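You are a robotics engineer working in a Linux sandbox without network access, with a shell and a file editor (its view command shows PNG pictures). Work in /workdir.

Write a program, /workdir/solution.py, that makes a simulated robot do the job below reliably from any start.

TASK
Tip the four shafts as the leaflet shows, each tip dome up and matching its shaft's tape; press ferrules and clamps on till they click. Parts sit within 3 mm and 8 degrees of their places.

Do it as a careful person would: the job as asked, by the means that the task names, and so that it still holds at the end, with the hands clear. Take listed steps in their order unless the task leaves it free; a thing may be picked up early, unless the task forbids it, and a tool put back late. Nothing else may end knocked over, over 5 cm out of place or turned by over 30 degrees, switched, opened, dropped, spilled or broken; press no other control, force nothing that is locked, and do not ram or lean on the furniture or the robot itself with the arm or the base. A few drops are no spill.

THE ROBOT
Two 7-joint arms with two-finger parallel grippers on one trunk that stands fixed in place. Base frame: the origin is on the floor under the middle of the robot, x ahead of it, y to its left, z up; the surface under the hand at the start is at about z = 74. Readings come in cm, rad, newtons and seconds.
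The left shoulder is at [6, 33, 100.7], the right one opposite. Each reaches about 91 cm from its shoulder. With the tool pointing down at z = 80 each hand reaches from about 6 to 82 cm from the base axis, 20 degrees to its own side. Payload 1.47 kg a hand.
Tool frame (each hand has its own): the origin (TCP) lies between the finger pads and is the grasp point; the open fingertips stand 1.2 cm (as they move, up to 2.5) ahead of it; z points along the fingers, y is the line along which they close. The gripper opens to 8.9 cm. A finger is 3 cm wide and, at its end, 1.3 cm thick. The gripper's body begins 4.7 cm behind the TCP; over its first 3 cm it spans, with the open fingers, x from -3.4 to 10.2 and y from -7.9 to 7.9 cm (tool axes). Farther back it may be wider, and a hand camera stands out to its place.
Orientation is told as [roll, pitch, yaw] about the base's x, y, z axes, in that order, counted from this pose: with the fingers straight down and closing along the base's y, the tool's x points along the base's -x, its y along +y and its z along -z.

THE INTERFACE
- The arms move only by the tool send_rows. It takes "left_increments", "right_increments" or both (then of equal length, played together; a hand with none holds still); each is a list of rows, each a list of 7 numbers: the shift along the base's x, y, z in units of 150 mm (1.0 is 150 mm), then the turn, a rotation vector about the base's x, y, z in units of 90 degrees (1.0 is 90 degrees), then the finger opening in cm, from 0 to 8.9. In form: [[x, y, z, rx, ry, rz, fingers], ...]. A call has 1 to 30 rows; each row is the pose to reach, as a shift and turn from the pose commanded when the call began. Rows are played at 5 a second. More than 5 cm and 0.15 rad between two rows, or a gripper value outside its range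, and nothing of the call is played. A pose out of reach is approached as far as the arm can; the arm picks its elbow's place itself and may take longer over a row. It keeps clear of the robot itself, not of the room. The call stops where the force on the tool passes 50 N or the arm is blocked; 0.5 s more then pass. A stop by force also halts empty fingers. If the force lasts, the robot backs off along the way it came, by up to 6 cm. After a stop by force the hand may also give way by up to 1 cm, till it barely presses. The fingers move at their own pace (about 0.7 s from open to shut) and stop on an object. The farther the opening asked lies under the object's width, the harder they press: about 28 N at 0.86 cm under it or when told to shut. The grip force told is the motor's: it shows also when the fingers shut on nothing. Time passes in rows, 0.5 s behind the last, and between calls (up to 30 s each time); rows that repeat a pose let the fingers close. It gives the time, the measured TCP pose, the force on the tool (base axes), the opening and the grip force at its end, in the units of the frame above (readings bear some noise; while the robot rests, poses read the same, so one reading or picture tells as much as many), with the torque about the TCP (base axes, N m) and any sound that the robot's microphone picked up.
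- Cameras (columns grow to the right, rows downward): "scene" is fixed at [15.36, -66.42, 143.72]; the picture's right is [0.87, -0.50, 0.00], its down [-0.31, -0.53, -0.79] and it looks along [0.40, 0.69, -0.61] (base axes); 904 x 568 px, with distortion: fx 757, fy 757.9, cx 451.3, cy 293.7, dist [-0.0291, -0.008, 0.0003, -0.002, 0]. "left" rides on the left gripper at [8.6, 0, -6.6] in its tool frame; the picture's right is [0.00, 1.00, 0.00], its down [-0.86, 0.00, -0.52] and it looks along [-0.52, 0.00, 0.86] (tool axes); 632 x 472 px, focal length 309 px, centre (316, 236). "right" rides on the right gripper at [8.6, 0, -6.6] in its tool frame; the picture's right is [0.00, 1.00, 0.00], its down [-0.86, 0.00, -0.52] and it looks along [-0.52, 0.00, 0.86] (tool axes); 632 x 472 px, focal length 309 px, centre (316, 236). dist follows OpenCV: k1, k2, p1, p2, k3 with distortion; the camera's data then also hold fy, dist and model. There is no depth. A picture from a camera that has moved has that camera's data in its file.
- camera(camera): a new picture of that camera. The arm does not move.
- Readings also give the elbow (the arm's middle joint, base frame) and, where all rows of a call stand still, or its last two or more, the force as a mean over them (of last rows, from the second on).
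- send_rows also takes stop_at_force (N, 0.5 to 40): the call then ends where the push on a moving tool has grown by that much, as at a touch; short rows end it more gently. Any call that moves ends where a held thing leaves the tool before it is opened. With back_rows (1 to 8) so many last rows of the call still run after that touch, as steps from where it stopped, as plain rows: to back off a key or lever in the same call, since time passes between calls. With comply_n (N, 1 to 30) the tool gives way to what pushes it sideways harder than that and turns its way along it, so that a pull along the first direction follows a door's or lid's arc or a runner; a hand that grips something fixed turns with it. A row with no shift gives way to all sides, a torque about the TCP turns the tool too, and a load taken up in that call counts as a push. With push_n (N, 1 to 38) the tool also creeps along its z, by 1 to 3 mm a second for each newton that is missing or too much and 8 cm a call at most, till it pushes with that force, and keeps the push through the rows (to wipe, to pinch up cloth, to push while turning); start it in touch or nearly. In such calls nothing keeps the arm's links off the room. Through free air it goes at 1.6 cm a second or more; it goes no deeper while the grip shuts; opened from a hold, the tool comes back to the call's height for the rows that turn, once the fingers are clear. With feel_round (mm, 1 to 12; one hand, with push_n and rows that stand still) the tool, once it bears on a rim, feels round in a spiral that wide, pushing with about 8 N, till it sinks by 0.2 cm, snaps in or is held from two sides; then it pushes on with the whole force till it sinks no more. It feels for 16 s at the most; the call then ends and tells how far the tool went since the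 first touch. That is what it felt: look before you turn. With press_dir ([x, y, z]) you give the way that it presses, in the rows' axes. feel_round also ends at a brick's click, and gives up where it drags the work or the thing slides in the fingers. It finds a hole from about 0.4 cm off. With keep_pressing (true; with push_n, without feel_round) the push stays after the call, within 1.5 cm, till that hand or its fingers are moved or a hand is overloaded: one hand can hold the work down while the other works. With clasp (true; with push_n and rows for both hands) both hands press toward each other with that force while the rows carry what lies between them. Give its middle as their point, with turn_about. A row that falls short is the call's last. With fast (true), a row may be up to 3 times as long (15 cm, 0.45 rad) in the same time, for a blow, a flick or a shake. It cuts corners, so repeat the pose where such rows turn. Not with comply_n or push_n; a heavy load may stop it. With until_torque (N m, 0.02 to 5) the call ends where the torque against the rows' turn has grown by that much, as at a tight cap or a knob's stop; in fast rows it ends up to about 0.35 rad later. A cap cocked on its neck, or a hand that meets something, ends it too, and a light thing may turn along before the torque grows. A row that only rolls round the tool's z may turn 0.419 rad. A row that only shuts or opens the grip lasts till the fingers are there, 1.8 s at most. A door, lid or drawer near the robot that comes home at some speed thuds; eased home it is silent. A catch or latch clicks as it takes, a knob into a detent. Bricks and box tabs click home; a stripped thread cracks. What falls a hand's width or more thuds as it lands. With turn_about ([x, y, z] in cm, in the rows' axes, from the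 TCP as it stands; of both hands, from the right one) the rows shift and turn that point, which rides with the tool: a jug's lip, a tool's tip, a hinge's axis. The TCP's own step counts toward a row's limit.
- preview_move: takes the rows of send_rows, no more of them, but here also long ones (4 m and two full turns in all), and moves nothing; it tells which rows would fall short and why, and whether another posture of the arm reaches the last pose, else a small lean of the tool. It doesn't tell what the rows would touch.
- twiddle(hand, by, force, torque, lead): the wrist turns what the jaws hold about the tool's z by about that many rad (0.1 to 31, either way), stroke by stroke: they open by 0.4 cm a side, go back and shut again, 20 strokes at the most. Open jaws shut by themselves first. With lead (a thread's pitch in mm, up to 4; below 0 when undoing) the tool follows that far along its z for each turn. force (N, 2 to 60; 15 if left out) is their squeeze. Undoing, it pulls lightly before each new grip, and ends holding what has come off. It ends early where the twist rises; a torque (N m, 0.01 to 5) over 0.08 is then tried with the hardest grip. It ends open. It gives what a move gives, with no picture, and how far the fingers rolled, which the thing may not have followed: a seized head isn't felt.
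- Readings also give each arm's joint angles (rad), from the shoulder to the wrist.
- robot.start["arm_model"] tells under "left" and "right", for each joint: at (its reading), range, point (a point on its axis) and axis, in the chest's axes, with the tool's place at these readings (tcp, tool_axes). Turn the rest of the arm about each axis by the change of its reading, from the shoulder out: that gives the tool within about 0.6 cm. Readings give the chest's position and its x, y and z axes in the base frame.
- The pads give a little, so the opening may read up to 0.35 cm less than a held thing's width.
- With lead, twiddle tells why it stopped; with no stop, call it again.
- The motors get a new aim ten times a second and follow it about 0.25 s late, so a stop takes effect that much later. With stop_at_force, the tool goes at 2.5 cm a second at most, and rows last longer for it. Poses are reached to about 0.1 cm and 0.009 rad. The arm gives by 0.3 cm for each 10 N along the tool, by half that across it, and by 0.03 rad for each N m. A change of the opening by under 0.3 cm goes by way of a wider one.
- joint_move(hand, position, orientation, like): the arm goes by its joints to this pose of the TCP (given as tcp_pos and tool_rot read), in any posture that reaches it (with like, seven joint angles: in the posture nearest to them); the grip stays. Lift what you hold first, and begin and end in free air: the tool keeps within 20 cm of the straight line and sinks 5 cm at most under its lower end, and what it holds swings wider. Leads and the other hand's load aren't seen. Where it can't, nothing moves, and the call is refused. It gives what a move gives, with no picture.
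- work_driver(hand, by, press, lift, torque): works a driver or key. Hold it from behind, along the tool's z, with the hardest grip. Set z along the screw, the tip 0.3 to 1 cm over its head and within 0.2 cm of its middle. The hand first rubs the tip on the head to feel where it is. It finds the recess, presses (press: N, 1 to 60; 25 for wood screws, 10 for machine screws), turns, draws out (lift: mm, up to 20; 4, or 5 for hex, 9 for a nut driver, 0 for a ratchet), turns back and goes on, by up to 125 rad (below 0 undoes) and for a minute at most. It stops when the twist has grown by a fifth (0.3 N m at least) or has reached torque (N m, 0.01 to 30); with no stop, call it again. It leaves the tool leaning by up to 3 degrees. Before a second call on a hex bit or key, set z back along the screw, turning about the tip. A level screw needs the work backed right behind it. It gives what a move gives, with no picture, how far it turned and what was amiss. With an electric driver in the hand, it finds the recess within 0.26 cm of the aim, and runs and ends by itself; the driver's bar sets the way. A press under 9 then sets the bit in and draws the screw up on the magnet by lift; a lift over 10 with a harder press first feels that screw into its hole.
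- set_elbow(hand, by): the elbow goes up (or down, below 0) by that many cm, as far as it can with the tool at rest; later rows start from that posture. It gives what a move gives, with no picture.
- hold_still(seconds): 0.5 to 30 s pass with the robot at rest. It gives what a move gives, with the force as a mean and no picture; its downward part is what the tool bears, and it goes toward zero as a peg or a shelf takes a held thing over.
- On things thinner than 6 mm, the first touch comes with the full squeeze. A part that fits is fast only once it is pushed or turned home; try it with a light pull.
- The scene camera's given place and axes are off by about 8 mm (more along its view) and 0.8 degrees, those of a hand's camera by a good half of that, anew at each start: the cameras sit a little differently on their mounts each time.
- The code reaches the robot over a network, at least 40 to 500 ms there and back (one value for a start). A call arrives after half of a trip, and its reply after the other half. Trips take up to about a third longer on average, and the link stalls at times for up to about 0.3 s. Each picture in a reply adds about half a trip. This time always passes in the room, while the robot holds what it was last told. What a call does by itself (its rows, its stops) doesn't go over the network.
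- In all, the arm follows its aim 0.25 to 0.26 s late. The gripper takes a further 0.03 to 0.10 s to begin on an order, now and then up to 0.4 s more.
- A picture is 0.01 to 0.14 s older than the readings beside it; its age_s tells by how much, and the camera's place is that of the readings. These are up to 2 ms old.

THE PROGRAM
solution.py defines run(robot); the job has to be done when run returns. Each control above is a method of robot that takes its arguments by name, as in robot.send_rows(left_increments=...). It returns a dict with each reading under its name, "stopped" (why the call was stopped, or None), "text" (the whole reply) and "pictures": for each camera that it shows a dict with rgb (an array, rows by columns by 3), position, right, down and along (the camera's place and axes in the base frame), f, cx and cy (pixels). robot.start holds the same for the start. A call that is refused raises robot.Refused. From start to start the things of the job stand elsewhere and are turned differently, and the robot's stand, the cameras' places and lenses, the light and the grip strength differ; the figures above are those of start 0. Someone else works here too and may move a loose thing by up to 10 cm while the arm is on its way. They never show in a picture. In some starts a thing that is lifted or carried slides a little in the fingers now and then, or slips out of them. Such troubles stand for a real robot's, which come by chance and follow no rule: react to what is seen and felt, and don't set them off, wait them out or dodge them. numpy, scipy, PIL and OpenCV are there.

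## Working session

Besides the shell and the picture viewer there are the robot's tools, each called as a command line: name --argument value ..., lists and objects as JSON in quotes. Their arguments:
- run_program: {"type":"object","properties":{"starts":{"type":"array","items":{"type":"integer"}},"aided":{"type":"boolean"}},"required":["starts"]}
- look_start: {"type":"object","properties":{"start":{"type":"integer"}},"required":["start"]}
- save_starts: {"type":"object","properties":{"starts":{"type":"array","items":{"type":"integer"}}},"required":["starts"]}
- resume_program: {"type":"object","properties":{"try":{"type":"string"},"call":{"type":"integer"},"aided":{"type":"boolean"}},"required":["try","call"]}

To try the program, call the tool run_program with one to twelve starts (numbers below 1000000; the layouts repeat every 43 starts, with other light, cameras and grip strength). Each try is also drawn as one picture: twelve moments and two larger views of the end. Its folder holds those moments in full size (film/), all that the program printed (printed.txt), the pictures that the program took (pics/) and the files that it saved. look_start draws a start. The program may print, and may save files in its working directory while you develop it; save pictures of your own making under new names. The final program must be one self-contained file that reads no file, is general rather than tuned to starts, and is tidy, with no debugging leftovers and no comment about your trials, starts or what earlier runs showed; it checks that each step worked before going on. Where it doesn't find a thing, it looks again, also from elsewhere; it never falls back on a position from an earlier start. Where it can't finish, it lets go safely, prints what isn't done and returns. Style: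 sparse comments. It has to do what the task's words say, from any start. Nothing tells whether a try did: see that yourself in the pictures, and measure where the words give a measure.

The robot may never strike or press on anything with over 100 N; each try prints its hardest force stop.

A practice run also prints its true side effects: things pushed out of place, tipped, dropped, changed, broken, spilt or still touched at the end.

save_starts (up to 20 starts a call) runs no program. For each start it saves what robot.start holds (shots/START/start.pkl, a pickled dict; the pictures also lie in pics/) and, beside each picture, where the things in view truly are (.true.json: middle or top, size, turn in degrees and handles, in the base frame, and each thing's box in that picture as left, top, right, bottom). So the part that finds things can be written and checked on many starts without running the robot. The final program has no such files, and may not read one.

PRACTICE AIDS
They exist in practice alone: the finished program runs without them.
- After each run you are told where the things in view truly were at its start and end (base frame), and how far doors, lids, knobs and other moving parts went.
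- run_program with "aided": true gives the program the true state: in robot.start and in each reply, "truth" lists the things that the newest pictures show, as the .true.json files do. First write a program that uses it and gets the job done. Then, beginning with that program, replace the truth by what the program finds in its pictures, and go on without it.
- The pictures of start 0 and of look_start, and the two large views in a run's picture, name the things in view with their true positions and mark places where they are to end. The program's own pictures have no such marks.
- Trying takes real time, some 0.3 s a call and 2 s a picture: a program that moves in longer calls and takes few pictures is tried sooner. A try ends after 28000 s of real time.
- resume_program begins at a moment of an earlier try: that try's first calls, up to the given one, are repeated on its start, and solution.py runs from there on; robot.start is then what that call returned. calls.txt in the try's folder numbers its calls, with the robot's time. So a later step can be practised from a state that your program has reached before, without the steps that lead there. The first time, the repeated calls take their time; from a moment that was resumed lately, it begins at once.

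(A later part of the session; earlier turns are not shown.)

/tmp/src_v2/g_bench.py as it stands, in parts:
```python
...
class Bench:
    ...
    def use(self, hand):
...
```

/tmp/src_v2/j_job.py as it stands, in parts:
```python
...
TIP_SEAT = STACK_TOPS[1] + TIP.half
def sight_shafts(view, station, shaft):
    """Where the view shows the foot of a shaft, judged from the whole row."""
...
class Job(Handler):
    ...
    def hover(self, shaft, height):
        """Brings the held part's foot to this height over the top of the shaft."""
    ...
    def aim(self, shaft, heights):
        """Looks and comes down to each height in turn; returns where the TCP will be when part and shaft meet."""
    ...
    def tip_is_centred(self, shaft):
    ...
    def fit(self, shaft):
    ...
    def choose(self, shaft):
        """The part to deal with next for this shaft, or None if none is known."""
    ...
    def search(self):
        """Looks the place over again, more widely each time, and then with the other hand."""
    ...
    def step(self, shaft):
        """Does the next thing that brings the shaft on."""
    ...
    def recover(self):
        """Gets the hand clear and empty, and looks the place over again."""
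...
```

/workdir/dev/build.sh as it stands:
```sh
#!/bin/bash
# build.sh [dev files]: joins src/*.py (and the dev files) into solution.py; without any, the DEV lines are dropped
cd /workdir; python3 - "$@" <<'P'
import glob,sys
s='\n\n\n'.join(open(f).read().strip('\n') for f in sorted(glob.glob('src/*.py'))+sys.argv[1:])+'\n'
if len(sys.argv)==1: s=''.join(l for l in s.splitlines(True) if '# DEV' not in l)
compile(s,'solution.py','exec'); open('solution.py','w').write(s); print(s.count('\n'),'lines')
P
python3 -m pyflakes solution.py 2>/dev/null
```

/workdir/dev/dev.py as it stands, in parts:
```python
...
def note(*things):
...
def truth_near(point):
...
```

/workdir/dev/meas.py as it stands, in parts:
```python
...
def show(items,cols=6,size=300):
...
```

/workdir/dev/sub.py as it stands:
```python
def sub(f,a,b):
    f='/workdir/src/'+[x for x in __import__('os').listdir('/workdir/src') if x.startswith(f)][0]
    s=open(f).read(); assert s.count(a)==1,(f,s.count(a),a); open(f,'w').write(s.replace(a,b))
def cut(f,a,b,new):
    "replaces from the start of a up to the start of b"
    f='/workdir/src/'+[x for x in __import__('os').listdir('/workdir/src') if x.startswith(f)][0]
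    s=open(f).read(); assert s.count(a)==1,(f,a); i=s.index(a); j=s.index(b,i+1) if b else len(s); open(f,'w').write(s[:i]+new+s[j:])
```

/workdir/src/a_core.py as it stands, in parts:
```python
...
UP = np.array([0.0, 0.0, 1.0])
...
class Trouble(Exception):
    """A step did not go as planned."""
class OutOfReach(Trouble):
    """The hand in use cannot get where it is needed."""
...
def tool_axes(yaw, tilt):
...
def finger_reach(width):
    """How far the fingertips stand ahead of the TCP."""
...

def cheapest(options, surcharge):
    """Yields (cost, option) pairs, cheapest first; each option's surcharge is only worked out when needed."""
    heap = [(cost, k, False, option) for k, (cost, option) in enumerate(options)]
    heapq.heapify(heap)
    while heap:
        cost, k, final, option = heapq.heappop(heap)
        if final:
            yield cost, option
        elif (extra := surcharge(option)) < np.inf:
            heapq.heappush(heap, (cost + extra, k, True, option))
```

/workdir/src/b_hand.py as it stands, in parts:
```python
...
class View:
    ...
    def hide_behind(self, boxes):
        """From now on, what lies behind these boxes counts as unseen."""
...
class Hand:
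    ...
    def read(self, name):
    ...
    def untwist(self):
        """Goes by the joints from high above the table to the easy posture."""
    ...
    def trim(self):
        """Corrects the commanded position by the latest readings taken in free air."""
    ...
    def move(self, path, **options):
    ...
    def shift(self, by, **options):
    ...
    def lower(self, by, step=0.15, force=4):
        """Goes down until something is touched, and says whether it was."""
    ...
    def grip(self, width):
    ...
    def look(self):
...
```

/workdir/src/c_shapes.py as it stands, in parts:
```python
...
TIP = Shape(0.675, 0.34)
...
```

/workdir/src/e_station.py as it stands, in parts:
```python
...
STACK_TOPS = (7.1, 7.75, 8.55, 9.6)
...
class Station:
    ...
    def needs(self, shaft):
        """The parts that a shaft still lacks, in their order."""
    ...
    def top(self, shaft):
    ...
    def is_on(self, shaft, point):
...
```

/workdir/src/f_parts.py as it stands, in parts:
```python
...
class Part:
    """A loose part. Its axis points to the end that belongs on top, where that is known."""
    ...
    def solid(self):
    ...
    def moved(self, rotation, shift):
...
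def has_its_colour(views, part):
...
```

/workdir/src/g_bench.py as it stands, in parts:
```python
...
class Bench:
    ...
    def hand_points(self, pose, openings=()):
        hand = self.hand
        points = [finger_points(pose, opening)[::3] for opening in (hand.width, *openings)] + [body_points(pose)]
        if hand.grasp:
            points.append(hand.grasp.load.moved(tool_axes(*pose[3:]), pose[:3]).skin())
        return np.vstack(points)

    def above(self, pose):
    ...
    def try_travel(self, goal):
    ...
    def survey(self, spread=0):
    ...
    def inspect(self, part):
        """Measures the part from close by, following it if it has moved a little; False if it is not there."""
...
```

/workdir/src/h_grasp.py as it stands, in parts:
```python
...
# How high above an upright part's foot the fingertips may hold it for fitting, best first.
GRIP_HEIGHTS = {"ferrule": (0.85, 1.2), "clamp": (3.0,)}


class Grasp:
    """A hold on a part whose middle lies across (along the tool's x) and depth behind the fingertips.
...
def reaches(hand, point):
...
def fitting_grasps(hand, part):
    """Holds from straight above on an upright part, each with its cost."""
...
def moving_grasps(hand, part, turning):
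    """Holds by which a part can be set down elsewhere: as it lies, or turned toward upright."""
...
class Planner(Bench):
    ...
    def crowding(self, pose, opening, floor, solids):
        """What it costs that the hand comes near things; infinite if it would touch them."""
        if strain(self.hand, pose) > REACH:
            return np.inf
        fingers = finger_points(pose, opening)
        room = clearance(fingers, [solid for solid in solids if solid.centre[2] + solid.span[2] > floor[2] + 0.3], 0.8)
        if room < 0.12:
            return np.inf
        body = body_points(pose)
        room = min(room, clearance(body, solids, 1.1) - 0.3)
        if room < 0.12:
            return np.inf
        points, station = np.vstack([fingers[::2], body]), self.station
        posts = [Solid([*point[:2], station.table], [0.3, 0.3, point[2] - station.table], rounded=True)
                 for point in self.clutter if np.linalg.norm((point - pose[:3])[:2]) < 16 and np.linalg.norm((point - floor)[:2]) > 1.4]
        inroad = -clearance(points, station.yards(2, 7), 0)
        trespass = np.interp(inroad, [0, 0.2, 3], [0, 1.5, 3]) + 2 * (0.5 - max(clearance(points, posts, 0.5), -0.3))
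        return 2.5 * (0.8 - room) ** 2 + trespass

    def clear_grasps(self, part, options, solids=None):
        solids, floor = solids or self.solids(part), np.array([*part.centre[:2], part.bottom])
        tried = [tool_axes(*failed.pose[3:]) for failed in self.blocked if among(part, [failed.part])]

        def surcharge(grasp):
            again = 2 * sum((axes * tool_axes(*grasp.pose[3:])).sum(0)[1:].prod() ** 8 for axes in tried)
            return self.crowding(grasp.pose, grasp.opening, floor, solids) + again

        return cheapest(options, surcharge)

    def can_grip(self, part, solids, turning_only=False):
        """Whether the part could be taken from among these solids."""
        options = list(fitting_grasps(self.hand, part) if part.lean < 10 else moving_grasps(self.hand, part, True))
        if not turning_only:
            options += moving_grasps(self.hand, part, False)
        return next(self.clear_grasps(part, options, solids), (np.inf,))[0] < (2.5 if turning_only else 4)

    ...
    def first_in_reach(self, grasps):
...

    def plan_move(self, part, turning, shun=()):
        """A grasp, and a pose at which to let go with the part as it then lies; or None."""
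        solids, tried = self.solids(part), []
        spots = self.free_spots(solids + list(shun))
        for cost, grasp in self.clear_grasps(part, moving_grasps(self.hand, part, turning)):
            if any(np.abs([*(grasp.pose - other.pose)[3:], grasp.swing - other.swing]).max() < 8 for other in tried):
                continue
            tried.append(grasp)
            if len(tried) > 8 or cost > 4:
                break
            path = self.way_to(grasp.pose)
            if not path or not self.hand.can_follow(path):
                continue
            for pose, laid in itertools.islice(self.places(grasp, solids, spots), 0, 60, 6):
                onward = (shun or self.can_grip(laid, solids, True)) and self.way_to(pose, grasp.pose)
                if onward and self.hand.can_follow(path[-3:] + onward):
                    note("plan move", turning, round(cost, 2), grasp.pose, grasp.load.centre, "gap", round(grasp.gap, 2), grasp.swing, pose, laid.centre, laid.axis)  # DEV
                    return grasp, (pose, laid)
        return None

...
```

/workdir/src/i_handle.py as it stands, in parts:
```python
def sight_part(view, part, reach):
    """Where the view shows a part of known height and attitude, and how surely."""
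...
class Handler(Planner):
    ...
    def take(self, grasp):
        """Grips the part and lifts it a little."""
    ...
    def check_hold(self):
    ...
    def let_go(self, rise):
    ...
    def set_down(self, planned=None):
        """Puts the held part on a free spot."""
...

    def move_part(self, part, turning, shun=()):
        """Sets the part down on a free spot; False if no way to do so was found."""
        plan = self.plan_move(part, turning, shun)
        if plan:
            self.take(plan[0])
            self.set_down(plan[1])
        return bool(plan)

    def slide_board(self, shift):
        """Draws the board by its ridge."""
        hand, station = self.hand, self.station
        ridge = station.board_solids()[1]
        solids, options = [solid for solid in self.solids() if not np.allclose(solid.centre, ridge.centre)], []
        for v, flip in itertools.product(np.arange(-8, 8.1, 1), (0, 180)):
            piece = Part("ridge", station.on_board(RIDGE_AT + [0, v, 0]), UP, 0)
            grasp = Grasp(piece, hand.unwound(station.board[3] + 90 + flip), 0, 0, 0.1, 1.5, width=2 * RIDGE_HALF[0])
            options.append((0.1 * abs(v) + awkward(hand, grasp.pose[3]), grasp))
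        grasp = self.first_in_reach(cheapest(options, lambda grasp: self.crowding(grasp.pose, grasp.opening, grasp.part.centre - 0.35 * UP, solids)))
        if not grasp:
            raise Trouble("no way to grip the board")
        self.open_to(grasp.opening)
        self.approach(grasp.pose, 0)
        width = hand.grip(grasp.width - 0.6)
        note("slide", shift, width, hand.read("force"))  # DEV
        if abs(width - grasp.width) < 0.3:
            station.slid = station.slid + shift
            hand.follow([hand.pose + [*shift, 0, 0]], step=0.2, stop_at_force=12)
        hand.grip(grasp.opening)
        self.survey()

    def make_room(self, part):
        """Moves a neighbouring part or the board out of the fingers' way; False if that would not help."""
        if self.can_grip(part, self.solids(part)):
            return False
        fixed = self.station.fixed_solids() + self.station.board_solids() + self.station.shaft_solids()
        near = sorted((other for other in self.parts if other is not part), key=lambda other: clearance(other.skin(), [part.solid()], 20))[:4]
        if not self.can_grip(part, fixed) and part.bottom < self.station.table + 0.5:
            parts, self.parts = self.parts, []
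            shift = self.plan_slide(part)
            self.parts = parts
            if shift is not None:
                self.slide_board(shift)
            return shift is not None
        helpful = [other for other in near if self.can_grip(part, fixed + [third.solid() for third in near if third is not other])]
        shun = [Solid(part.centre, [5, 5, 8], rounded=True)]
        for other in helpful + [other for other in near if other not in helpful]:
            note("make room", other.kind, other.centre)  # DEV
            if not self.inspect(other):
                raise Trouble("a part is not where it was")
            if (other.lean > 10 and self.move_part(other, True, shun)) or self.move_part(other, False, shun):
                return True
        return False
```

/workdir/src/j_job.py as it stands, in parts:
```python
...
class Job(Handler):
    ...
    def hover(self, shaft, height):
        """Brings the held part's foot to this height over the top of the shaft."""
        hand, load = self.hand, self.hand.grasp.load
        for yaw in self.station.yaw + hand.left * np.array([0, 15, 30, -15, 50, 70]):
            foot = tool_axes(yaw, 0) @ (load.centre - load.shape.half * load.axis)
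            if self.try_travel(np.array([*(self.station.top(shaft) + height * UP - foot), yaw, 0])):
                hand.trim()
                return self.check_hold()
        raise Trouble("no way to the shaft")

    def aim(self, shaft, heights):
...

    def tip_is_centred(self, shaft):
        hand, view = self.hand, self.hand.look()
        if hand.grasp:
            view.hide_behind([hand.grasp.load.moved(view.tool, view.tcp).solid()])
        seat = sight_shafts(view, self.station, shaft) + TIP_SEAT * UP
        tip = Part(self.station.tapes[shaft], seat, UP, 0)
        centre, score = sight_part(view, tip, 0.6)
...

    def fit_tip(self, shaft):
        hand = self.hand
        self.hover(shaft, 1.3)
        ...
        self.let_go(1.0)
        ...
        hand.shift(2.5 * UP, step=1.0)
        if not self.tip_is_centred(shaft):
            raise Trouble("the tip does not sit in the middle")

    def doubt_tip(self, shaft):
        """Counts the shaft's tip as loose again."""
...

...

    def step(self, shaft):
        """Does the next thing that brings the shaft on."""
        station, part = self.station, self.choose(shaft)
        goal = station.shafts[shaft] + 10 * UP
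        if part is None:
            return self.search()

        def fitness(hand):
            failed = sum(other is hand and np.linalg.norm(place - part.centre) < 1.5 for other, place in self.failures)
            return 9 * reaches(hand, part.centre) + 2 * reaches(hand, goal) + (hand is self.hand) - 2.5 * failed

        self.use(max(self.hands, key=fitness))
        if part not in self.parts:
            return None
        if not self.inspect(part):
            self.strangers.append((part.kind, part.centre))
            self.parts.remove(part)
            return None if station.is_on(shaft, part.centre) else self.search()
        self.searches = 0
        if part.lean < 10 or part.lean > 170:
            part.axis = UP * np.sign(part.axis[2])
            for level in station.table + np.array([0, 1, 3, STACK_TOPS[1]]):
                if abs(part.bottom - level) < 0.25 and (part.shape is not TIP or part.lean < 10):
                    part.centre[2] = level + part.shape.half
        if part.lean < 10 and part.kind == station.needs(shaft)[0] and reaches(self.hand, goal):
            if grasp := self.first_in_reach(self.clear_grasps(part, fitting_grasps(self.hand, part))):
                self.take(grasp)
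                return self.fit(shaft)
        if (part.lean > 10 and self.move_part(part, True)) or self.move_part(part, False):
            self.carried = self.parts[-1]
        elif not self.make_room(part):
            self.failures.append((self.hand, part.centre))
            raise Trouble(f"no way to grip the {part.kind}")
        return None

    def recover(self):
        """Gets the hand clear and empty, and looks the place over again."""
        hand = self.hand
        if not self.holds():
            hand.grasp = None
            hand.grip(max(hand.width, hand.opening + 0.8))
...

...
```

```bash
cd /workdir; python3 - <<'P'
exec(open('dev/sub.py').read())
sub('h_','[0, 1.5, 3]) + 2','[0, CLEAN, 4.5]) + 2')
sub('h_','''GRIP_HEIGHTS = {"ferrule": (0.85, 1.2), "clamp": (3.0,)}
''','''GRIP_HEIGHTS = {"ferrule": (0.85, 1.2), "clamp": (3.0,)}
# The most that a grasp may cost: as a rule, and when nothing else is left.
CLEAN, BOLD = 3.0, 9.0
''')
sub('h_','''    def clear_grasps(self, part, options, solids=None):''','''    def clear_grasps(self, part, options, limit, solids=None):''')
sub('h_','''        return cheapest(options, surcharge)

    def can_grip''','''        return cheapest(options, surcharge, limit)

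    def can_grip''')
sub('h_','''        return next(self.clear_grasps(part, options, solids), (np.inf,))[0] < (2.5 if turning_only else 4)''','''        return any(self.clear_grasps(part, options, CLEAN - 0.4, solids))''')
sub('a_','''def cheapest(options, surcharge):''','''def cheapest(options, surcharge, limit=np.inf):''')
sub('a_','''    while heap:
''','''    while heap and heap[0][0] < limit:
''')
sub('a_','''        elif (extra := surcharge(option)) < np.inf:
            heapq.heappush(heap, (cost + extra, k, True, option))''','''        else:
            heapq.heappush(heap, (cost + surcharge(option), k, True, option))''')
sub('h_','def plan_move(self, part, turning, shun=()):','def plan_move(self, part, turning, limit, shun):')
sub('h_','self.clear_grasps(part, moving_grasps(self.hand, part, turning)):','self.clear_grasps(part, moving_grasps(self.hand, part, turning), limit):')
sub('h_','if len(tried) > 8 or cost > 4:','if len(tried) > 8:')
cut('i_','    def move_part(','    def slide_board','''    def move_part(self, part, limit, shun=()):
        """Sets the part down on a free spot, nearer to upright if that can be done; False if no way was found."""
        plan = part.lean > 10 and self.plan_move(part, True, CLEAN, shun) or self.plan_move(part, False, limit, shun)
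        if plan:
            self.take(plan[0])
            self.set_down(plan[1])
        return bool(plan)

''')
sub('i_','''            if (other.lean > 10 and self.move_part(other, True, shun)) or self.move_part(other, False, shun):''','''            if self.move_part(other, BOLD, shun):''')
sub('j_','''        for yaw in self.station.yaw + hand.left * np.array([0, 15, 30, -15, 50, 70]):
            foot = tool_axes(yaw, 0) @ (load.centre - load.shape.half * load.axis)
            if self.try_travel(np.array([*(self.station.top(shaft) + height * UP - foot), yaw, 0])):
                hand.trim()
                return self.check_hold()
        raise Trouble("no way to the shaft")
''','''        for yaw in self.station.yaw + hand.left * np.array([0, 0, 15, 30, -15, 50, 70]):
            foot = tool_axes(yaw, 0) @ (load.centre - load.shape.half * load.axis)
            if self.try_travel(np.array([*(self.station.top(shaft) + height * UP - foot), yaw, 0])):
                hand.trim()
                return self.check_hold()
            self.untwist()
        self.failures.append((hand, self.station.top(shaft)))
        raise Trouble("no way to the shaft")
''')
cut('j_','    def tip_is_centred(','    def doubt_tip','''    def tip_offset(self, shaft):
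        """How far the tip is seen to sit from the shaft's axis; infinite if it is not seen there."""
        hand, view = self.hand, self.hand.look()
        if hand.grasp:
            view.hide_behind([hand.grasp.load.moved(view.tool, view.tcp).solid()])
        seat = sight_shafts(view, self.station, shaft) + TIP_SEAT * UP
        tip = Part(self.station.tapes[shaft], seat, UP, 0)
        centre, score = sight_part(view, tip, 0.6)
        note("  tip on shaft", centre - seat, round(score, 2), truth_near(seat))  # DEV
        return np.linalg.norm(centre - seat) if score > 0.38 and has_its_colour([view], tip) else np.inf

    def centre_tip(self, middle, squeeze):
        """Two pinches at right angles, on tip and ferrule together, centre the one on the other."""
        hand = self.hand
        level, yaw = middle[2] + finger_reach(1.4) - 1.1, hand.pose[3]
        for pinch in (yaw + 90 * hand.left, yaw):
            hand.move([[*middle[:2], level + 2.2, *hand.pose[3:]], [*middle[:2], level + 2.2, pinch, 0]])
            hand.trim()
            hand.move([[*middle[:2], level + 2.0, pinch, 0]], hold=0)
            if hand.lower(2.0, step=0.4):
                raise Trouble("the fingers met the tip")
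            for width in (squeeze, 1.7, 2.8):
                hand.grip(width)
        hand.shift(2.5 * UP, step=1.0)

    def fit_tip(self, shaft):
        hand = self.hand
        self.hover(shaft, 1.3)
        _, load = self.aim(shaft, [0.7, 0.4])
        if not hand.lower(1.0, step=0.12, force=3):
            raise Trouble("the tip did not meet the ferrule")
        hand.shift(0.05 * UP, hold=0)
        middle = hand.pose[:3] + hand.axes @ load.centre
        self.let_go(1.0)
        for squeeze in (0.75, 0.45):
            self.centre_tip(middle, squeeze)
            offset = self.tip_offset(shaft)
            if not 0.14 < offset < 0.6:
                break
        if offset > 0.25:
            raise Trouble("the tip does not sit in the middle")

''')
sub('j_','if not self.tip_is_centred(shaft):','if self.tip_offset(shaft) > 0.3:')
cut('j_','    def step(self','    def recover(','''    def step(self, shaft):
        """Does the next thing that brings the shaft on, with the hand that suits it best."""
        part, goal = self.choose(shaft), self.station.top(shaft)
        if part is None:
            return self.search()

        def fitness(hand):
            here, there = (sum(other is hand and np.linalg.norm(place - point) < 1.5 for other, place in self.failures) for point in (part.centre, goal))
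            return 9 * reaches(hand, part.centre) + 2 * reaches(hand, goal) + (hand is self.hand) - 2.5 * here - 1.5 * there

        self.use(max(self.hands, key=fitness))
        try:
            if part in self.parts:
                self.deal_with(part, shaft)
        except OutOfReach as trouble:
            note("REACH", trouble)  # DEV
            self.failures.append((self.hand, part.centre))
        return None

    def deal_with(self, part, shaft):
        station = self.station
        if not self.inspect(part):
            self.mistakes.append(part)
            self.parts.remove(part)
            return None if station.is_on(shaft, part.centre) else self.search()
        self.searches = 0
        self.untwist()
        if part.lean < 10 or part.lean > 170:
            part.axis = UP * np.sign(part.axis[2])
            for level in station.table + np.array([0, 1, 3, STACK_TOPS[1]]):
                if abs(part.bottom - level) < 0.25 and (part.shape is not TIP or part.lean < 10):
                    part.centre[2] = level + part.shape.half
        ready = part.lean < 10 and part.kind == station.needs(shaft)[0] and reaches(self.hand, station.top(shaft))
        for limit in (CLEAN, BOLD):
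            if grasp := ready and self.first_in_reach(self.clear_grasps(part, fitting_grasps(self.hand, part), limit)):
                self.take(grasp)
                return self.fit(shaft)
            if self.move_part(part, limit):
                self.carried = self.parts[-1]
                return None
            if limit == CLEAN and self.make_room(part):
                return None
        raise OutOfReach(f"no way to grip the {part.kind}")

''')
sub('j_','''        if hand.grasp:
            self.set_down()
        self.survey()''','''        if hand.grasp:
            self.untwist()
            self.set_down()
        self.survey()''')
P
dev/build.sh dev/dev.py; grep -n "OutOfReach\|reaches(" src/*.py
```

```text
1857 lines
src/a_core.py:33:class OutOfReach(Trouble):
src/g_bench.py:82:            raise OutOfReach("no way to the next place")
src/g_bench.py:251:            raise OutOfReach(f"no way to look at the {part.kind}")
src/h_grasp.py:36:def reaches(hand, point):
src/h_grasp.py:151:                    remote = sum(not reaches(hand, spot) for hand in self.hands)
src/j_job.py:249:            return 9 * reaches(hand, part.centre) + 2 * reaches(hand, goal) + (hand is self.hand) - 2.5 * here - 1.5 * there
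src/j_job.py:255:        except OutOfReach as trouble:
src/j_job.py:273:        ready = part.lean < 10 and part.kind == station.needs(shaft)[0] and reaches(self.hand, station.top(shaft))
src/j_job.py:283:        raise OutOfReach(f"no way to grip the {part.kind}")
```

```bash
cd /workdir; cat > dev/report.py <<'P'
import sys,glob,re,pickle,collections
for d in [d for a in sys.argv[1:] for d in sorted(glob.glob(f'/workdir/runs/{a}*'))]:
    L=open(d+'/log.txt').read().split('\n'); last={}; f=open(d+'/kept.pkl','rb'); n=0
    while True:
        try: k=pickle.load(f); n+=1
        except EOFError: break
        for t in k['truth'] or []:
            if 'cue tip' in t['name']: last[t['name'].split()[0]]=(t['centre'],t['tilt'])
    c=collections.Counter(' '.join(l.split()[:2]) if l.startswith(('plan move','make room')) else l.split()[0] for l in L if l.strip())
    print('#',d.split('/')[-1],'pics',n,{k:c[k] for k in ('stock','ready','untwist','preview','plan move','make room','slide')},[l for l in L if l.startswith('stock')][0][6:42])
    print('  ',last)
    stage=''
    for l in L:
        if l.startswith('====='): stage=l[6:]
        if l.startswith(('TROUBLE','REACH')) or 'thud' in l or (l.startswith('stock') and 'missing []' not in l): print('   ',stage,l[:150])
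    print('   clamps',[l.split()[1][0]+l.split()[2] for l in L if l.startswith('CLAMP')],'intruder',max(float(l.split()[1]) for l in L if l.startswith('  intruder')))
    print('  ',open(d+'/printed.txt').read().strip().split('\n')[-1])
P
cat > dev/show.sh <<'P'
#!/bin/bash
# show.sh RUN FROM TO: the log between two picture numbers
grep -v '^   [a-z]' /workdir/runs/$1/log.txt | sed 's/[a-z]* hand would fall short//; s/(1 is at the shoulder)//; s/; another posture of the arm reaches the last pose/ AP/' | awk "/pic $2\\]/{f=1} /pic $3\\]/{f=0} f" | sed 's/^ *\(\[pic [0-9]*\] \[[^]]*\]\).*/\1/' | cut -c1-${4:-170}
P
chmod +x dev/show.sh; python3 dev/report.py 015
```

```text
# 015_start27 pics 301 {'stock': 11, 'ready': 1, 'untwist': 0, 'preview': 24, 'plan move': 11, 'make room': 1, 'slide': 0} ['black', 'green', 'brown', 'blue'] 
   {'blue': ([44.3, 10.5, 82.1], 0), 'brown': ([44.3, 3.4, 82.1], 0), 'green': ([44.3, -3.5, 82.1], 0), 'black': ([44.3, -10.6, 82.1], 0)}
    0 3 339.6 TROUBLE the hand met something
    0 3 371.8 TROUBLE the hand met something
    0 3 456.0 TROUBLE the hand met something
    0 3 540.9 TROUBLE the fingers met something
    0 3 624.1 TROUBLE the fingers met something
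    2 2 1422.6 TROUBLE the tip is not in its place
    2 2 1570.7 TROUBLE the tip is not in its place
    2 2 1716.8 TROUBLE the tip is not in its place
    2 2 1860.1 TROUBLE the tip is not in its place
   clamps ['f1.6', 'e3.52', 'f0.25', 'p2.17', 'e3.5', 'f1.6', 'e3.4', 'f0.22', 'p0.98', 'f1.46'] intruder 0.0
   All four shafts are tipped and clamped.
# 015_start3 pics 172 {'stock': 5, 'ready': 2, 'untwist': 0, 'preview': 1, 'plan move': 1, 'make room': 0, 'slide': 0} ['black', 'green', 'brown', 'blue'] 
   {'blue': ([54.4, 10.5, 82.1], 0), 'brown': ([54.3, 3.4, 82.1], 0), 'green': ([54.3, -3.5, 82.1], 0), 'black': ([54.3, -10.6, 82.1], 0)}
    1 0 416.2 TROUBLE the fingers met something
    2 1 851.0 TROUBLE the tip is not in its place
   clamps ['f0.2', 'p1.59', 'e3.56', 'f1.6', 'e3.62', 'f1.6', 'e3.54', 'f0.3', 'p2.03', 'e3.7'] intruder 0.0
   All four shafts are tipped and clamped.
# 015_start4 pics 387 {'stock': 23, 'ready': 2, 'untwist': 0, 'preview': 149, 'plan move': 8, 'make room': 0, 'slide': 1} ['black', 'green', 'brown', 'blue'] 
   {'blue': ([54.3, 10.5, 82.1], 0), 'brown': ([54.4, 3.5, 82.1], 0), 'green': ([54.3, -3.5, 82.1], 0), 'black': ([54.3, -10.5, 82.1], 0)}
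    0 3 290.2 TROUBLE the part is not where it was
    1 0 769.2 TROUBLE no way to the shaft
    1 0 806.1 TROUBLE no way to the shaft
    1 0 906.9 TROUBLE no way to the shaft
    1 0 1010.1 TROUBLE no way to the shaft
    1 0 1110.2 TROUBLE no way to the shaft
    2 2 2442.4 TROUBLE the tip is not in its place
   clamps ['f1.6', 'e3.48', 'f1.6', 'e3.5', 'f1.6', 'e3.55', 'f0.18', 'p1.3', 'f1.55'] intruder 0.0
   All four shafts are tipped and clamped.
# 015_start8 pics 166 {'stock': 4, 'ready': 1, 'untwist': 0, 'preview': 16, 'plan move': 3, 'make room': 0, 'slide': 1} ['black', 'green', 'brown', 'blue'] 
   {'blue': ([49.4, 5.5, 82.1], 0), 'brown': ([49.3, -1.5, 82.1], 0), 'green': ([49.2, -8.5, 82.1], 0), 'black': ([49.3, -15.5, 82.1], 0)}
   clamps ['f0.85', 'p2.56', 'e3.73', 'f0.34', 'p0.45', 'f1.52', 'e3.68', 'f0.32', 'p2.28', 'e3.5', 'f0.92', 'p2.38', 'e3.6'] intruder 0.0
   All four shafts are tipped and clamped.
```

run_program --starts '[13,17,14,28]' --aided true

```text
start 13: the program ran to its end; ended at 1465 s after 923 calls; force stops 0; side effects: none; picture: runs/017_start13/film.png
truly, at the start (base frame, cm): blue cue tip middle [44.8, 7.2, 75.4], turned 32.0 degrees; brown cue tip middle [52.5, 0.2, 75.4], turned 107.0 degrees; green cue tip middle [52.2, 3.7, 75.4], turned 107.0 degrees; black cue tip middle [54.0, 7.1, 75.4], turned 0.0 degrees; white ferrule middle [41.4, 6.3, 74.9], turned 119.0 degrees; orange tip clamp middle [52.7, 14.1, 76.3], turned 96.0 degrees; white ferrule middle [69.6, 8.1, 74.9], turned -56.0 degrees; orange tip clamp middle [50.3, -5.3, 77.3], turned -31.0 degrees; white ferrule middle [68.6, 4.0, 74.9], turned 149.0 degrees; orange tip clamp middle [51.3, -15.1, 76.3], turned -50.0 degrees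; white ferrule middle [48.1, -12.5, 74.6], turned -180.0 degrees; orange tip clamp middle [57.4, 14.5, 76.3], turned 112.0 degrees; black bar inlay middle [47.8, -20.9, 75.3], turned -6.0 degrees; purple diamond inlay middle [47.8, -26.1, 75.3], turned 96.0 degrees; red arrow inlay middle [52.3, -23.5, 75.3], turned -86.0 degrees; brass thumb nut middle [48.3, 24.5, 74.7], turned -90.0 degrees
truly, at the end (base frame, cm): blue cue tip middle [64.4, 10.4, 82.1], turned -136.0 degrees; brown cue tip middle [64.3, 3.5, 82.1], turned 14.0 degrees; green cue tip middle [64.3, -3.5, 82.1], turned -128.0 degrees; white ferrule middle [64.3, -3.5, 80.8], turned -51.0 degrees; orange tip clamp middle [64.3, 10.5, 81.3], turned -81.0 degrees; white ferrule middle [64.3, -10.5, 80.8], turned 152.0 degrees; orange tip clamp middle [64.3, -3.5, 81.3], turned 148.0 degrees; white ferrule middle [64.3, 3.5, 80.8], turned -45.0 degrees; orange tip clamp middle [64.3, -10.5, 81.3], turned 51.0 degrees; white ferrule middle [64.3, 10.5, 80.8], turned -13.0 degrees; orange tip clamp middle [64.3, 3.5, 81.3], turned -87.0 degrees; purple diamond inlay middle [47.8, -46.9, 75.3], turned 100.0 degrees; black bar inlay middle [47.8, -52.1, 75.3], turned -1.0 degrees; black dot inlay middle [47.8, -41.7, 75.3], turned 87.0 degrees; teal lozenge inlay middle [47.8, -36.5, 75.3], turned -82.0 degrees; red dot inlay middle [52.3, -49.5, 75.3], turned 82.0 degrees
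Going on after trouble: the ferrule did not click
All four shafts are tipped and clamped.

start 17: the program ran to its end; ended at 938 s after 603 calls; force stops 0; side effects: none; picture: runs/017_start17/film.png
truly, at the start (base frame, cm): blue cue tip middle [54.8, 3.4, 75.4], turned 30.0 degrees; brown cue tip middle [44.0, 22.0, 74.4], turned -118.0 degrees; green cue tip middle [54.7, 18.0, 76.1], turned 118.0 degrees; black cue tip middle [40.7, 4.0, 74.4], turned 12.0 degrees; white ferrule middle [48.3, 8.9, 75.9], turned -12.0 degrees; orange tip clamp middle [54.1, 25.2, 76.3], turned -172.0 degrees; white ferrule middle [60.5, -3.1, 74.9], turned -19.0 degrees; orange tip clamp middle [48.6, -2.8, 76.3], turned -43.0 degrees; white ferrule middle [43.8, -3.9, 74.9], turned 177.0 degrees; orange tip clamp middle [56.9, -5.0, 76.3], turned -12.0 degrees; white ferrule middle [43.5, 7.7, 75.9], turned 129.0 degrees; orange tip clamp middle [59.2, 10.3, 76.3], turned 157.0 degrees; purple diamond inlay middle [47.8, -16.1, 75.3], turned 96.0 degrees; black bar inlay middle [47.8, -10.9, 75.3], turned -6.0 degrees; black dot inlay middle [47.8, -21.3, 75.3], turned 86.0 degrees; red arrow inlay middle [52.3, -13.5, 75.3], turned -86.0 degrees
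truly, at the end (base frame, cm): blue cue tip middle [64.4, 20.5, 82.1], turned -51.0 degrees; brown cue tip middle [64.3, 13.5, 82.1], turned 144.0 degrees; green cue tip middle [64.3, 6.5, 82.1], turned -80.0 degrees; white ferrule middle [64.3, 6.5, 80.8], turned -163.0 degrees; orange tip clamp middle [64.3, 13.5, 81.3], turned 8.0 degrees; orange tip clamp middle [64.3, 20.5, 81.3], turned 138.0 degrees; white ferrule middle [64.3, 20.5, 80.8], turned 116.0 degrees; white ferrule middle [64.3, 13.5, 80.8], turned -61.0 degrees; orange tip clamp middle [64.3, 6.5, 81.3], turned -23.0 degrees; black bar inlay middle [47.8, -42.1, 75.3], turned -1.0 degrees; purple diamond inlay middle [47.8, -36.9, 75.3], turned 100.0 degrees; red dot inlay middle [52.3, -39.5, 75.3], turned 82.0 degrees; black dot inlay middle [47.8, -31.7, 75.3], turned 87.0 degrees; teal bar inlay middle [52.3, -34.3, 75.3], turned 3.0 degrees
All four shafts are tipped and clamped.

start 14: the program ran to its end; ended at 1118 s after 696 calls; force stops 0; side effects: none; picture: runs/017_start14/film.png
truly, at the start (base frame, cm): blue cue tip middle [28.0, -13.9, 74.7], turned 87.0 degrees; brown cue tip middle [41.1, 7.5, 74.4], turned 44.0 degrees; green cue tip middle [27.7, -18.8, 74.4], turned 116.0 degrees; black cue tip middle [34.2, 7.8, 74.4], turned 122.0 degrees; white ferrule middle [53.6, -11.3, 74.9], turned -61.0 degrees; orange tip clamp middle [34.9, 2.3, 77.3], turned -103.0 degrees; white ferrule middle [38.1, 9.7, 74.9], turned -172.0 degrees; orange tip clamp middle [45.0, -9.9, 76.3], turned -133.0 degrees; white ferrule middle [39.0, 2.5, 75.9], turned -149.0 degrees; orange tip clamp middle [39.6, -5.3, 77.3], turned 158.0 degrees; white ferrule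 middle [26.0, 11.1, 74.9], turned -86.0 degrees; orange tip clamp middle [43.9, 10.0, 76.3], turned -171.0 degrees; brass thumb nut middle [41.3, 19.5, 74.7], turned -90.0 degrees; black rubber wheel middle [45.3, 14.3, 74.5], turned -90.0 degrees; brass thumb nut middle [37.3, 14.3, 74.7], turned -90.0 degrees; black rubber wheel middle [49.3, 19.5, 74.5], turned -90.0 degrees
truly, at the end (base frame, cm): blue cue tip middle [49.3, 5.5, 82.1], turned 55.0 degrees; brown cue tip middle [49.3, -1.5, 82.1], turned -126.0 degrees; green cue tip middle [49.3, -8.6, 82.1], turned -124.0 degrees; black cue tip middle [49.3, -15.5, 82.1], turned -147.0 degrees; white ferrule middle [49.3, -15.5, 80.8], turned -61.0 degrees; orange tip clamp middle [49.3, 5.5, 81.3], turned 77.0 degrees; white ferrule middle [49.3, -1.5, 80.8], turned -92.0 degrees; orange tip clamp middle [49.3, -15.5, 81.3], turned 47.0 degrees; white ferrule middle [49.3, -8.5, 80.8], turned 20.0 degrees; orange tip clamp middle [49.3, -8.5, 81.3], turned -23.0 degrees; white ferrule middle [49.3, 5.5, 80.8], turned 4.0 degrees; orange tip clamp middle [49.3, -1.5, 81.3], turned 10.0 degrees; black dot inlay middle [32.8, -46.7, 75.3], turned 87.0 degrees; purple diamond inlay middle [32.8, -51.9, 75.3], turned 100.0 degrees; teal lozenge inlay middle [32.8, -41.5, 75.3], turned -82.0 degrees; teal bar inlay middle [37.3, -49.3, 75.3], turned 3.0 degrees
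All four shafts are tipped and clamped.

start 28: the program ran to its end; ended at 1591 s after 1019 calls; force stops 0; side effects: none; picture: runs/017_start28/film.png
truly, at the start (base frame, cm): blue cue tip middle [31.1, 1.4, 75.4], turned -49.0 degrees; brown cue tip middle [32.2, -12.7, 74.4], turned -5.0 degrees; green cue tip middle [20.8, -6.3, 74.4], turned 26.0 degrees; black cue tip middle [27.4, 5.4, 75.7], turned 144.0 degrees; white ferrule middle [34.8, 14.7, 74.9], turned 91.0 degrees; orange tip clamp middle [28.2, -8.9, 77.3], turned -132.0 degrees; white ferrule middle [26.2, 15.7, 74.9], turned -74.0 degrees; orange tip clamp middle [38.1, 4.7, 77.3], turned 77.0 degrees; white ferrule middle [31.9, 12.4, 74.6], turned 180.0 degrees; orange tip clamp middle [36.5, -14.5, 75.0], turned -180.0 degrees; white ferrule middle [20.9, 10.5, 74.9], turned 116.0 degrees; orange tip clamp middle [23.1, 2.7, 76.3], turned 134.0 degrees; black rubber wheel middle [40.3, 19.3, 74.5], turned -90.0 degrees; brass thumb nut middle [36.3, 24.5, 74.7], turned -90.0 degrees; black rubber wheel middle [44.3, 24.5, 74.5], turned -90.0 degrees; brass thumb nut middle [32.3, 19.3, 74.7], turned -90.0 degrees
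truly, at the end (base frame, cm): blue cue tip middle [44.3, 10.5, 82.1], turned 35.0 degrees; white ferrule middle [44.3, -10.5, 80.8], turned -160.0 degrees; orange tip clamp middle [44.3, -10.5, 81.3], turned 69.0 degrees; orange tip clamp middle [44.3, -3.5, 81.3], turned 89.0 degrees; white ferrule middle [44.3, 10.5, 80.8], turned 172.0 degrees; orange tip clamp middle [44.3, 10.5, 81.3], turned 34.0 degrees; purple diamond inlay middle [27.8, -46.9, 75.3], turned 100.0 degrees; red dot inlay middle [32.3, -49.5, 75.3], turned 82.0 degrees; black bar inlay middle [27.8, -52.1, 75.3], turned -1.0 degrees; teal bar inlay middle [32.3, -44.3, 75.3], turned 3.0 degrees; black dot inlay middle [27.8, -41.7, 75.3], turned 87.0 degrees; teal bar inlay middle [32.3, -39.1, 75.3], turned -10.0 degrees; slotted wheel arm middle [27.9, 53.2, 75.4], turned -95.0 degrees; slotted wheel arm middle [33.3, 53.2, 75.4], turned -91.0 degrees; teal lozenge inlay middle [27.8, -36.5, 75.3], turned -82.0 degrees; pocketed maple blank middle [40.3, -36.5, 76.4], turned -90.0 degrees
All four shafts are tipped and clamped.
```

```bash
cd /workdir; python3 dev/report.py 017; grep -v '^   [a-z]' runs/017_start13/log.txt | grep -B60 "did not click" | grep -v '\[pic' | cut -c1-260
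```

```text
# 017_start13 pics 178 {'stock': 3, 'ready': 2, 'untwist': 5, 'preview': 11, 'plan move': 6, 'make room': 0, 'slide': 0} ['black', 'green', 'brown', 'blue'] 
   {'blue': ([64.4, 10.4, 82.1], 0), 'brown': ([64.3, 3.5, 82.1], 0), 'green': ([64.3, -3.5, 82.1], 0), 'black': ([64.3, -10.6, 82.1], 0)}
    0 0 48.5 REACH no way to grip the ferrule
    0 2 369.1 TROUBLE the ferrule did not click
   clamps ['f1.6', 'e3.51', 'f1.6', 'e3.51', 'f1.21', 'p3.09', 'e3.37', 'f0.1', 'p0.37', 'f0.27', 'p1.51', 'e4.15', 'f0.12', 'p1.75', 'e3.48'] intruder 0.0
   All four shafts are tipped and clamped.
# 017_start14 pics 136 {'stock': 1, 'ready': 1, 'untwist': 1, 'preview': 0, 'plan move': 4, 'make room': 1, 'slide': 0} ['black', 'green', 'brown', 'blue'] 
   {'blue': ([49.3, 5.5, 82.1], 0), 'brown': ([49.3, -1.5, 82.1], 0), 'green': ([49.3, -8.6, 82.1], 0), 'black': ([49.3, -15.5, 82.1], 0)}
   clamps ['f1.6', 'e3.46', 'f1.6', 'e3.53', 'f1.6', 'e3.44', 'f1.6', 'e3.38'] intruder 0.0
   All four shafts are tipped and clamped.
# 017_start17 pics 123 {'stock': 2, 'ready': 2, 'untwist': 3, 'preview': 3, 'plan move': 0, 'make room': 0, 'slide': 0} ['black', 'green', 'brown', 'blue'] 
   {'blue': ([64.4, 20.5, 82.1], 0), 'brown': ([64.3, 13.5, 82.1], 0), 'green': ([64.3, 6.5, 82.1], 0), 'black': ([64.3, -0.6, 82.1], 180)}
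   clamps ['f1.6', 'e3.49', 'f1.6', 'e3.58', 'f1.6', 'e3.42', 'f0.1', 'p1.89', 'e3.4'] intruder 0.0
   All four shafts are tipped and clamped.
# 017_start28 pics 190 {'stock': 1, 'ready': 1, 'untwist': 3, 'preview': 2, 'plan move': 13, 'make room': 0, 'slide': 0} ['black', 'green', 'brown', 'blue'] 
   {'blue': ([44.3, 10.5, 82.1], 0), 'brown': ([44.3, 3.5, 82.1], 0), 'green': ([44.3, -3.5, 82.1], 0), 'black': ([44.3, -10.5, 82.1], 0)}
   clamps ['f0.32', 'p1.9', 'e3.4', 'f0.16', 'p1.4', 'e3.52', 'f1.6', 'e3.6', 'f1.6', 'e3.4'] intruder 0.0
   All four shafts are tipped and clamped.
ready left [-0.04  0.13  0.04  0.27 -0.15  0.1 ] [0.9 0.9 0.9] 8 [64.42 -0.05 74.  ] 0.5 [51.13  0.14 74.   -0.  ]
stock ['black', 'green', 'brown', 'blue'] 11.4 [51.14  0.15 74.   -0.01] 0 missing [] 
===== 0 2 285.5
untwist [ 1.52  0.45 -0.89  1.85  0.66  0.95 -1.25]
  preview [ 68.22   5.05  86.3  105.     0.  ] left hand would fall short: row 2, 3 (row 2: the arm is stretched; short by 3.3 cm and 0.035 rad; another posture of the arm reaches the last pose)
  preview [ 67.99   4.96  86.3  120.     0.  ] left hand would fall short: row 2, 3 (row 2: the arm is stretched; short by 3.1 cm and 0.052 rad; another posture of the arm reaches the last pose)
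  preview [ 67.79   4.81  86.3  135.     0.  ] left hand would fall short: row 2 (row 2: the arm is stretched; short by 3.0 cm and 0.087 rad; another posture of the arm reaches the last pose)
  preview [ 67.64   4.61  86.3  150.     0.  ] left hand would fall short: row 2 (row 2: the arm is stretched; short by 2.7 cm and 0.105 rad; another posture of the arm reaches the last pose)
  top votes ferrule [-0.01 -0.02 -1.  ] [-5.21]
inspect 3 ferrule [68.57  4.1  74.99] [0.01 0.02 1.  ] 1 0.69 True <white [68.6, 4.0, 74.9] 0>
  colour ferrule 0.98
plan move False 0.41 [ 69.53   4.1   77.72 180.    -5.  ] [-1.2   0.    2.69] gap 1.11 0 [ 46.4   14.38  77.72 180.    -5.  ] [45.44 14.38 74.94] [0. 0. 1.]
  intruder 0.0
hover [-0.22  0.03  0.  ] 0.54 [-0.09  0.2   0.11] <white [68.6, 4.0, 74.9] 0>
  grip 1.27 13.5 [0.3 0.4 0.1] -0.02
  rows {'stop_at_force': 4} 364.4 [46.45 14.42 77.8 ] [-0.2  0.  -0.2] [' row 8 : asked']
  set down True [-0.02 -0.03  0.08  0.    0.  ]
===== 0 2 369.1
  top votes ferrule [ 0.   -0.01  1.  ] [4.85]
inspect 3 ferrule [45.44 14.31 74.9 ] [ 0.   -0.01  1.  ] 0 0.69 True <white [45.5, 14.1, 74.9] 0>
  colour ferrule 0.61
plan 0.06 [45.44 14.31 77.34  0.    0.  ] [0.   0.   2.41] 2.78
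  intruder 0.0
hover [-0.14  0.    0.  ] 0.43 [-0.11  0.2  -0.03] <white [45.5, 14.1, 74.9] 0>
  grip 1.29 13.7 [0.3 0.5 0.9] -0.08
  load ferrule [0.02 0.   0.05 0.54] 0.37
  shafts [-0.13  0.19 -0.14] 0.43
aim [ 0.11 -0.24 -1.87] [64.52  3.23 83.92] <white [64.3, 3.7, 83.8] 0> [64.19  3.88 83.77]
  rows {'stop_at_force': 4} 409.0 [64.48  3.13 84.54] [ 0.5 -0.1  0.3] [' row 3 : asked']
  rows {'push_n': 12, 'feel_round': 4} 414.0 [64.82  3.44 84.01] [-0.9  1.2  0.7] ['the left tool went since the first touch: [0.2, 0.29, -0.55]', ' row 2 : it sank and bears again, or is held from two sides']
  rows {'push_n': 16} 415.5 [65.06  3.4  83.52] [ 0.3  3.5 10.4] []
  load ferrule [-0.22 -0.02  0.02 -0.01] 0.28
  shafts [-0.08  0.2  -0.11] 0.44
aim [-0.42 -0.09 -1.5 ] [64.09  3.43 84.28] <white [64.4, 3.6, 83.9] 43> [64.76  3.74 83.43]
  rows {'stop_at_force': 4} 423.6 [64.09  3.58 83.94] [-0.5 -1.1  1.1] [' row 7 : asked']
  rows {'push_n': 12, 'feel_round': 4} 428.3 [62.99  3.6  82.16] [-0.7 -1.2  0.1] ['the left tool went since the first touch: [-1.02, 0.07, -1.66]', ' row 2 : it sank and bears again, or is held from two sides']
  rows {'push_n': 16} 429.8 [63.08  3.48 82.14] [-6.9  3.4 15.5] []
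  load ferrule [-0.17  0.01 -0.03  0.05] 0.28
  shafts [-0.05  0.2  -0.12] 0.42
aim [-0.25  0.01 -1.4 ] [64.16  3.44 84.34] <white [64.3, 3.4, 83.8] 36> [64.61  3.64 83.32]
  rows {'stop_at_force': 4} 437.8 [64.38  3.15 84.17] [-0.2  0.5  1.3] [' row 7 : asked']
  rows {'push_n': 12, 'feel_round': 4} 443.2 [63.77  3.23 83.33] [-0.5  0.2  1.7] ['the left tool went since the first touch: [-0.63, -0.08, -0.63]', ' row 2 : it sank and bears again, or is held from two sides']
  rows {'push_n': 16} 444.6 [63.8   3.21 83.32] [-10.2   6.3  17.2] []
TROUBLE the ferrule did not click
```

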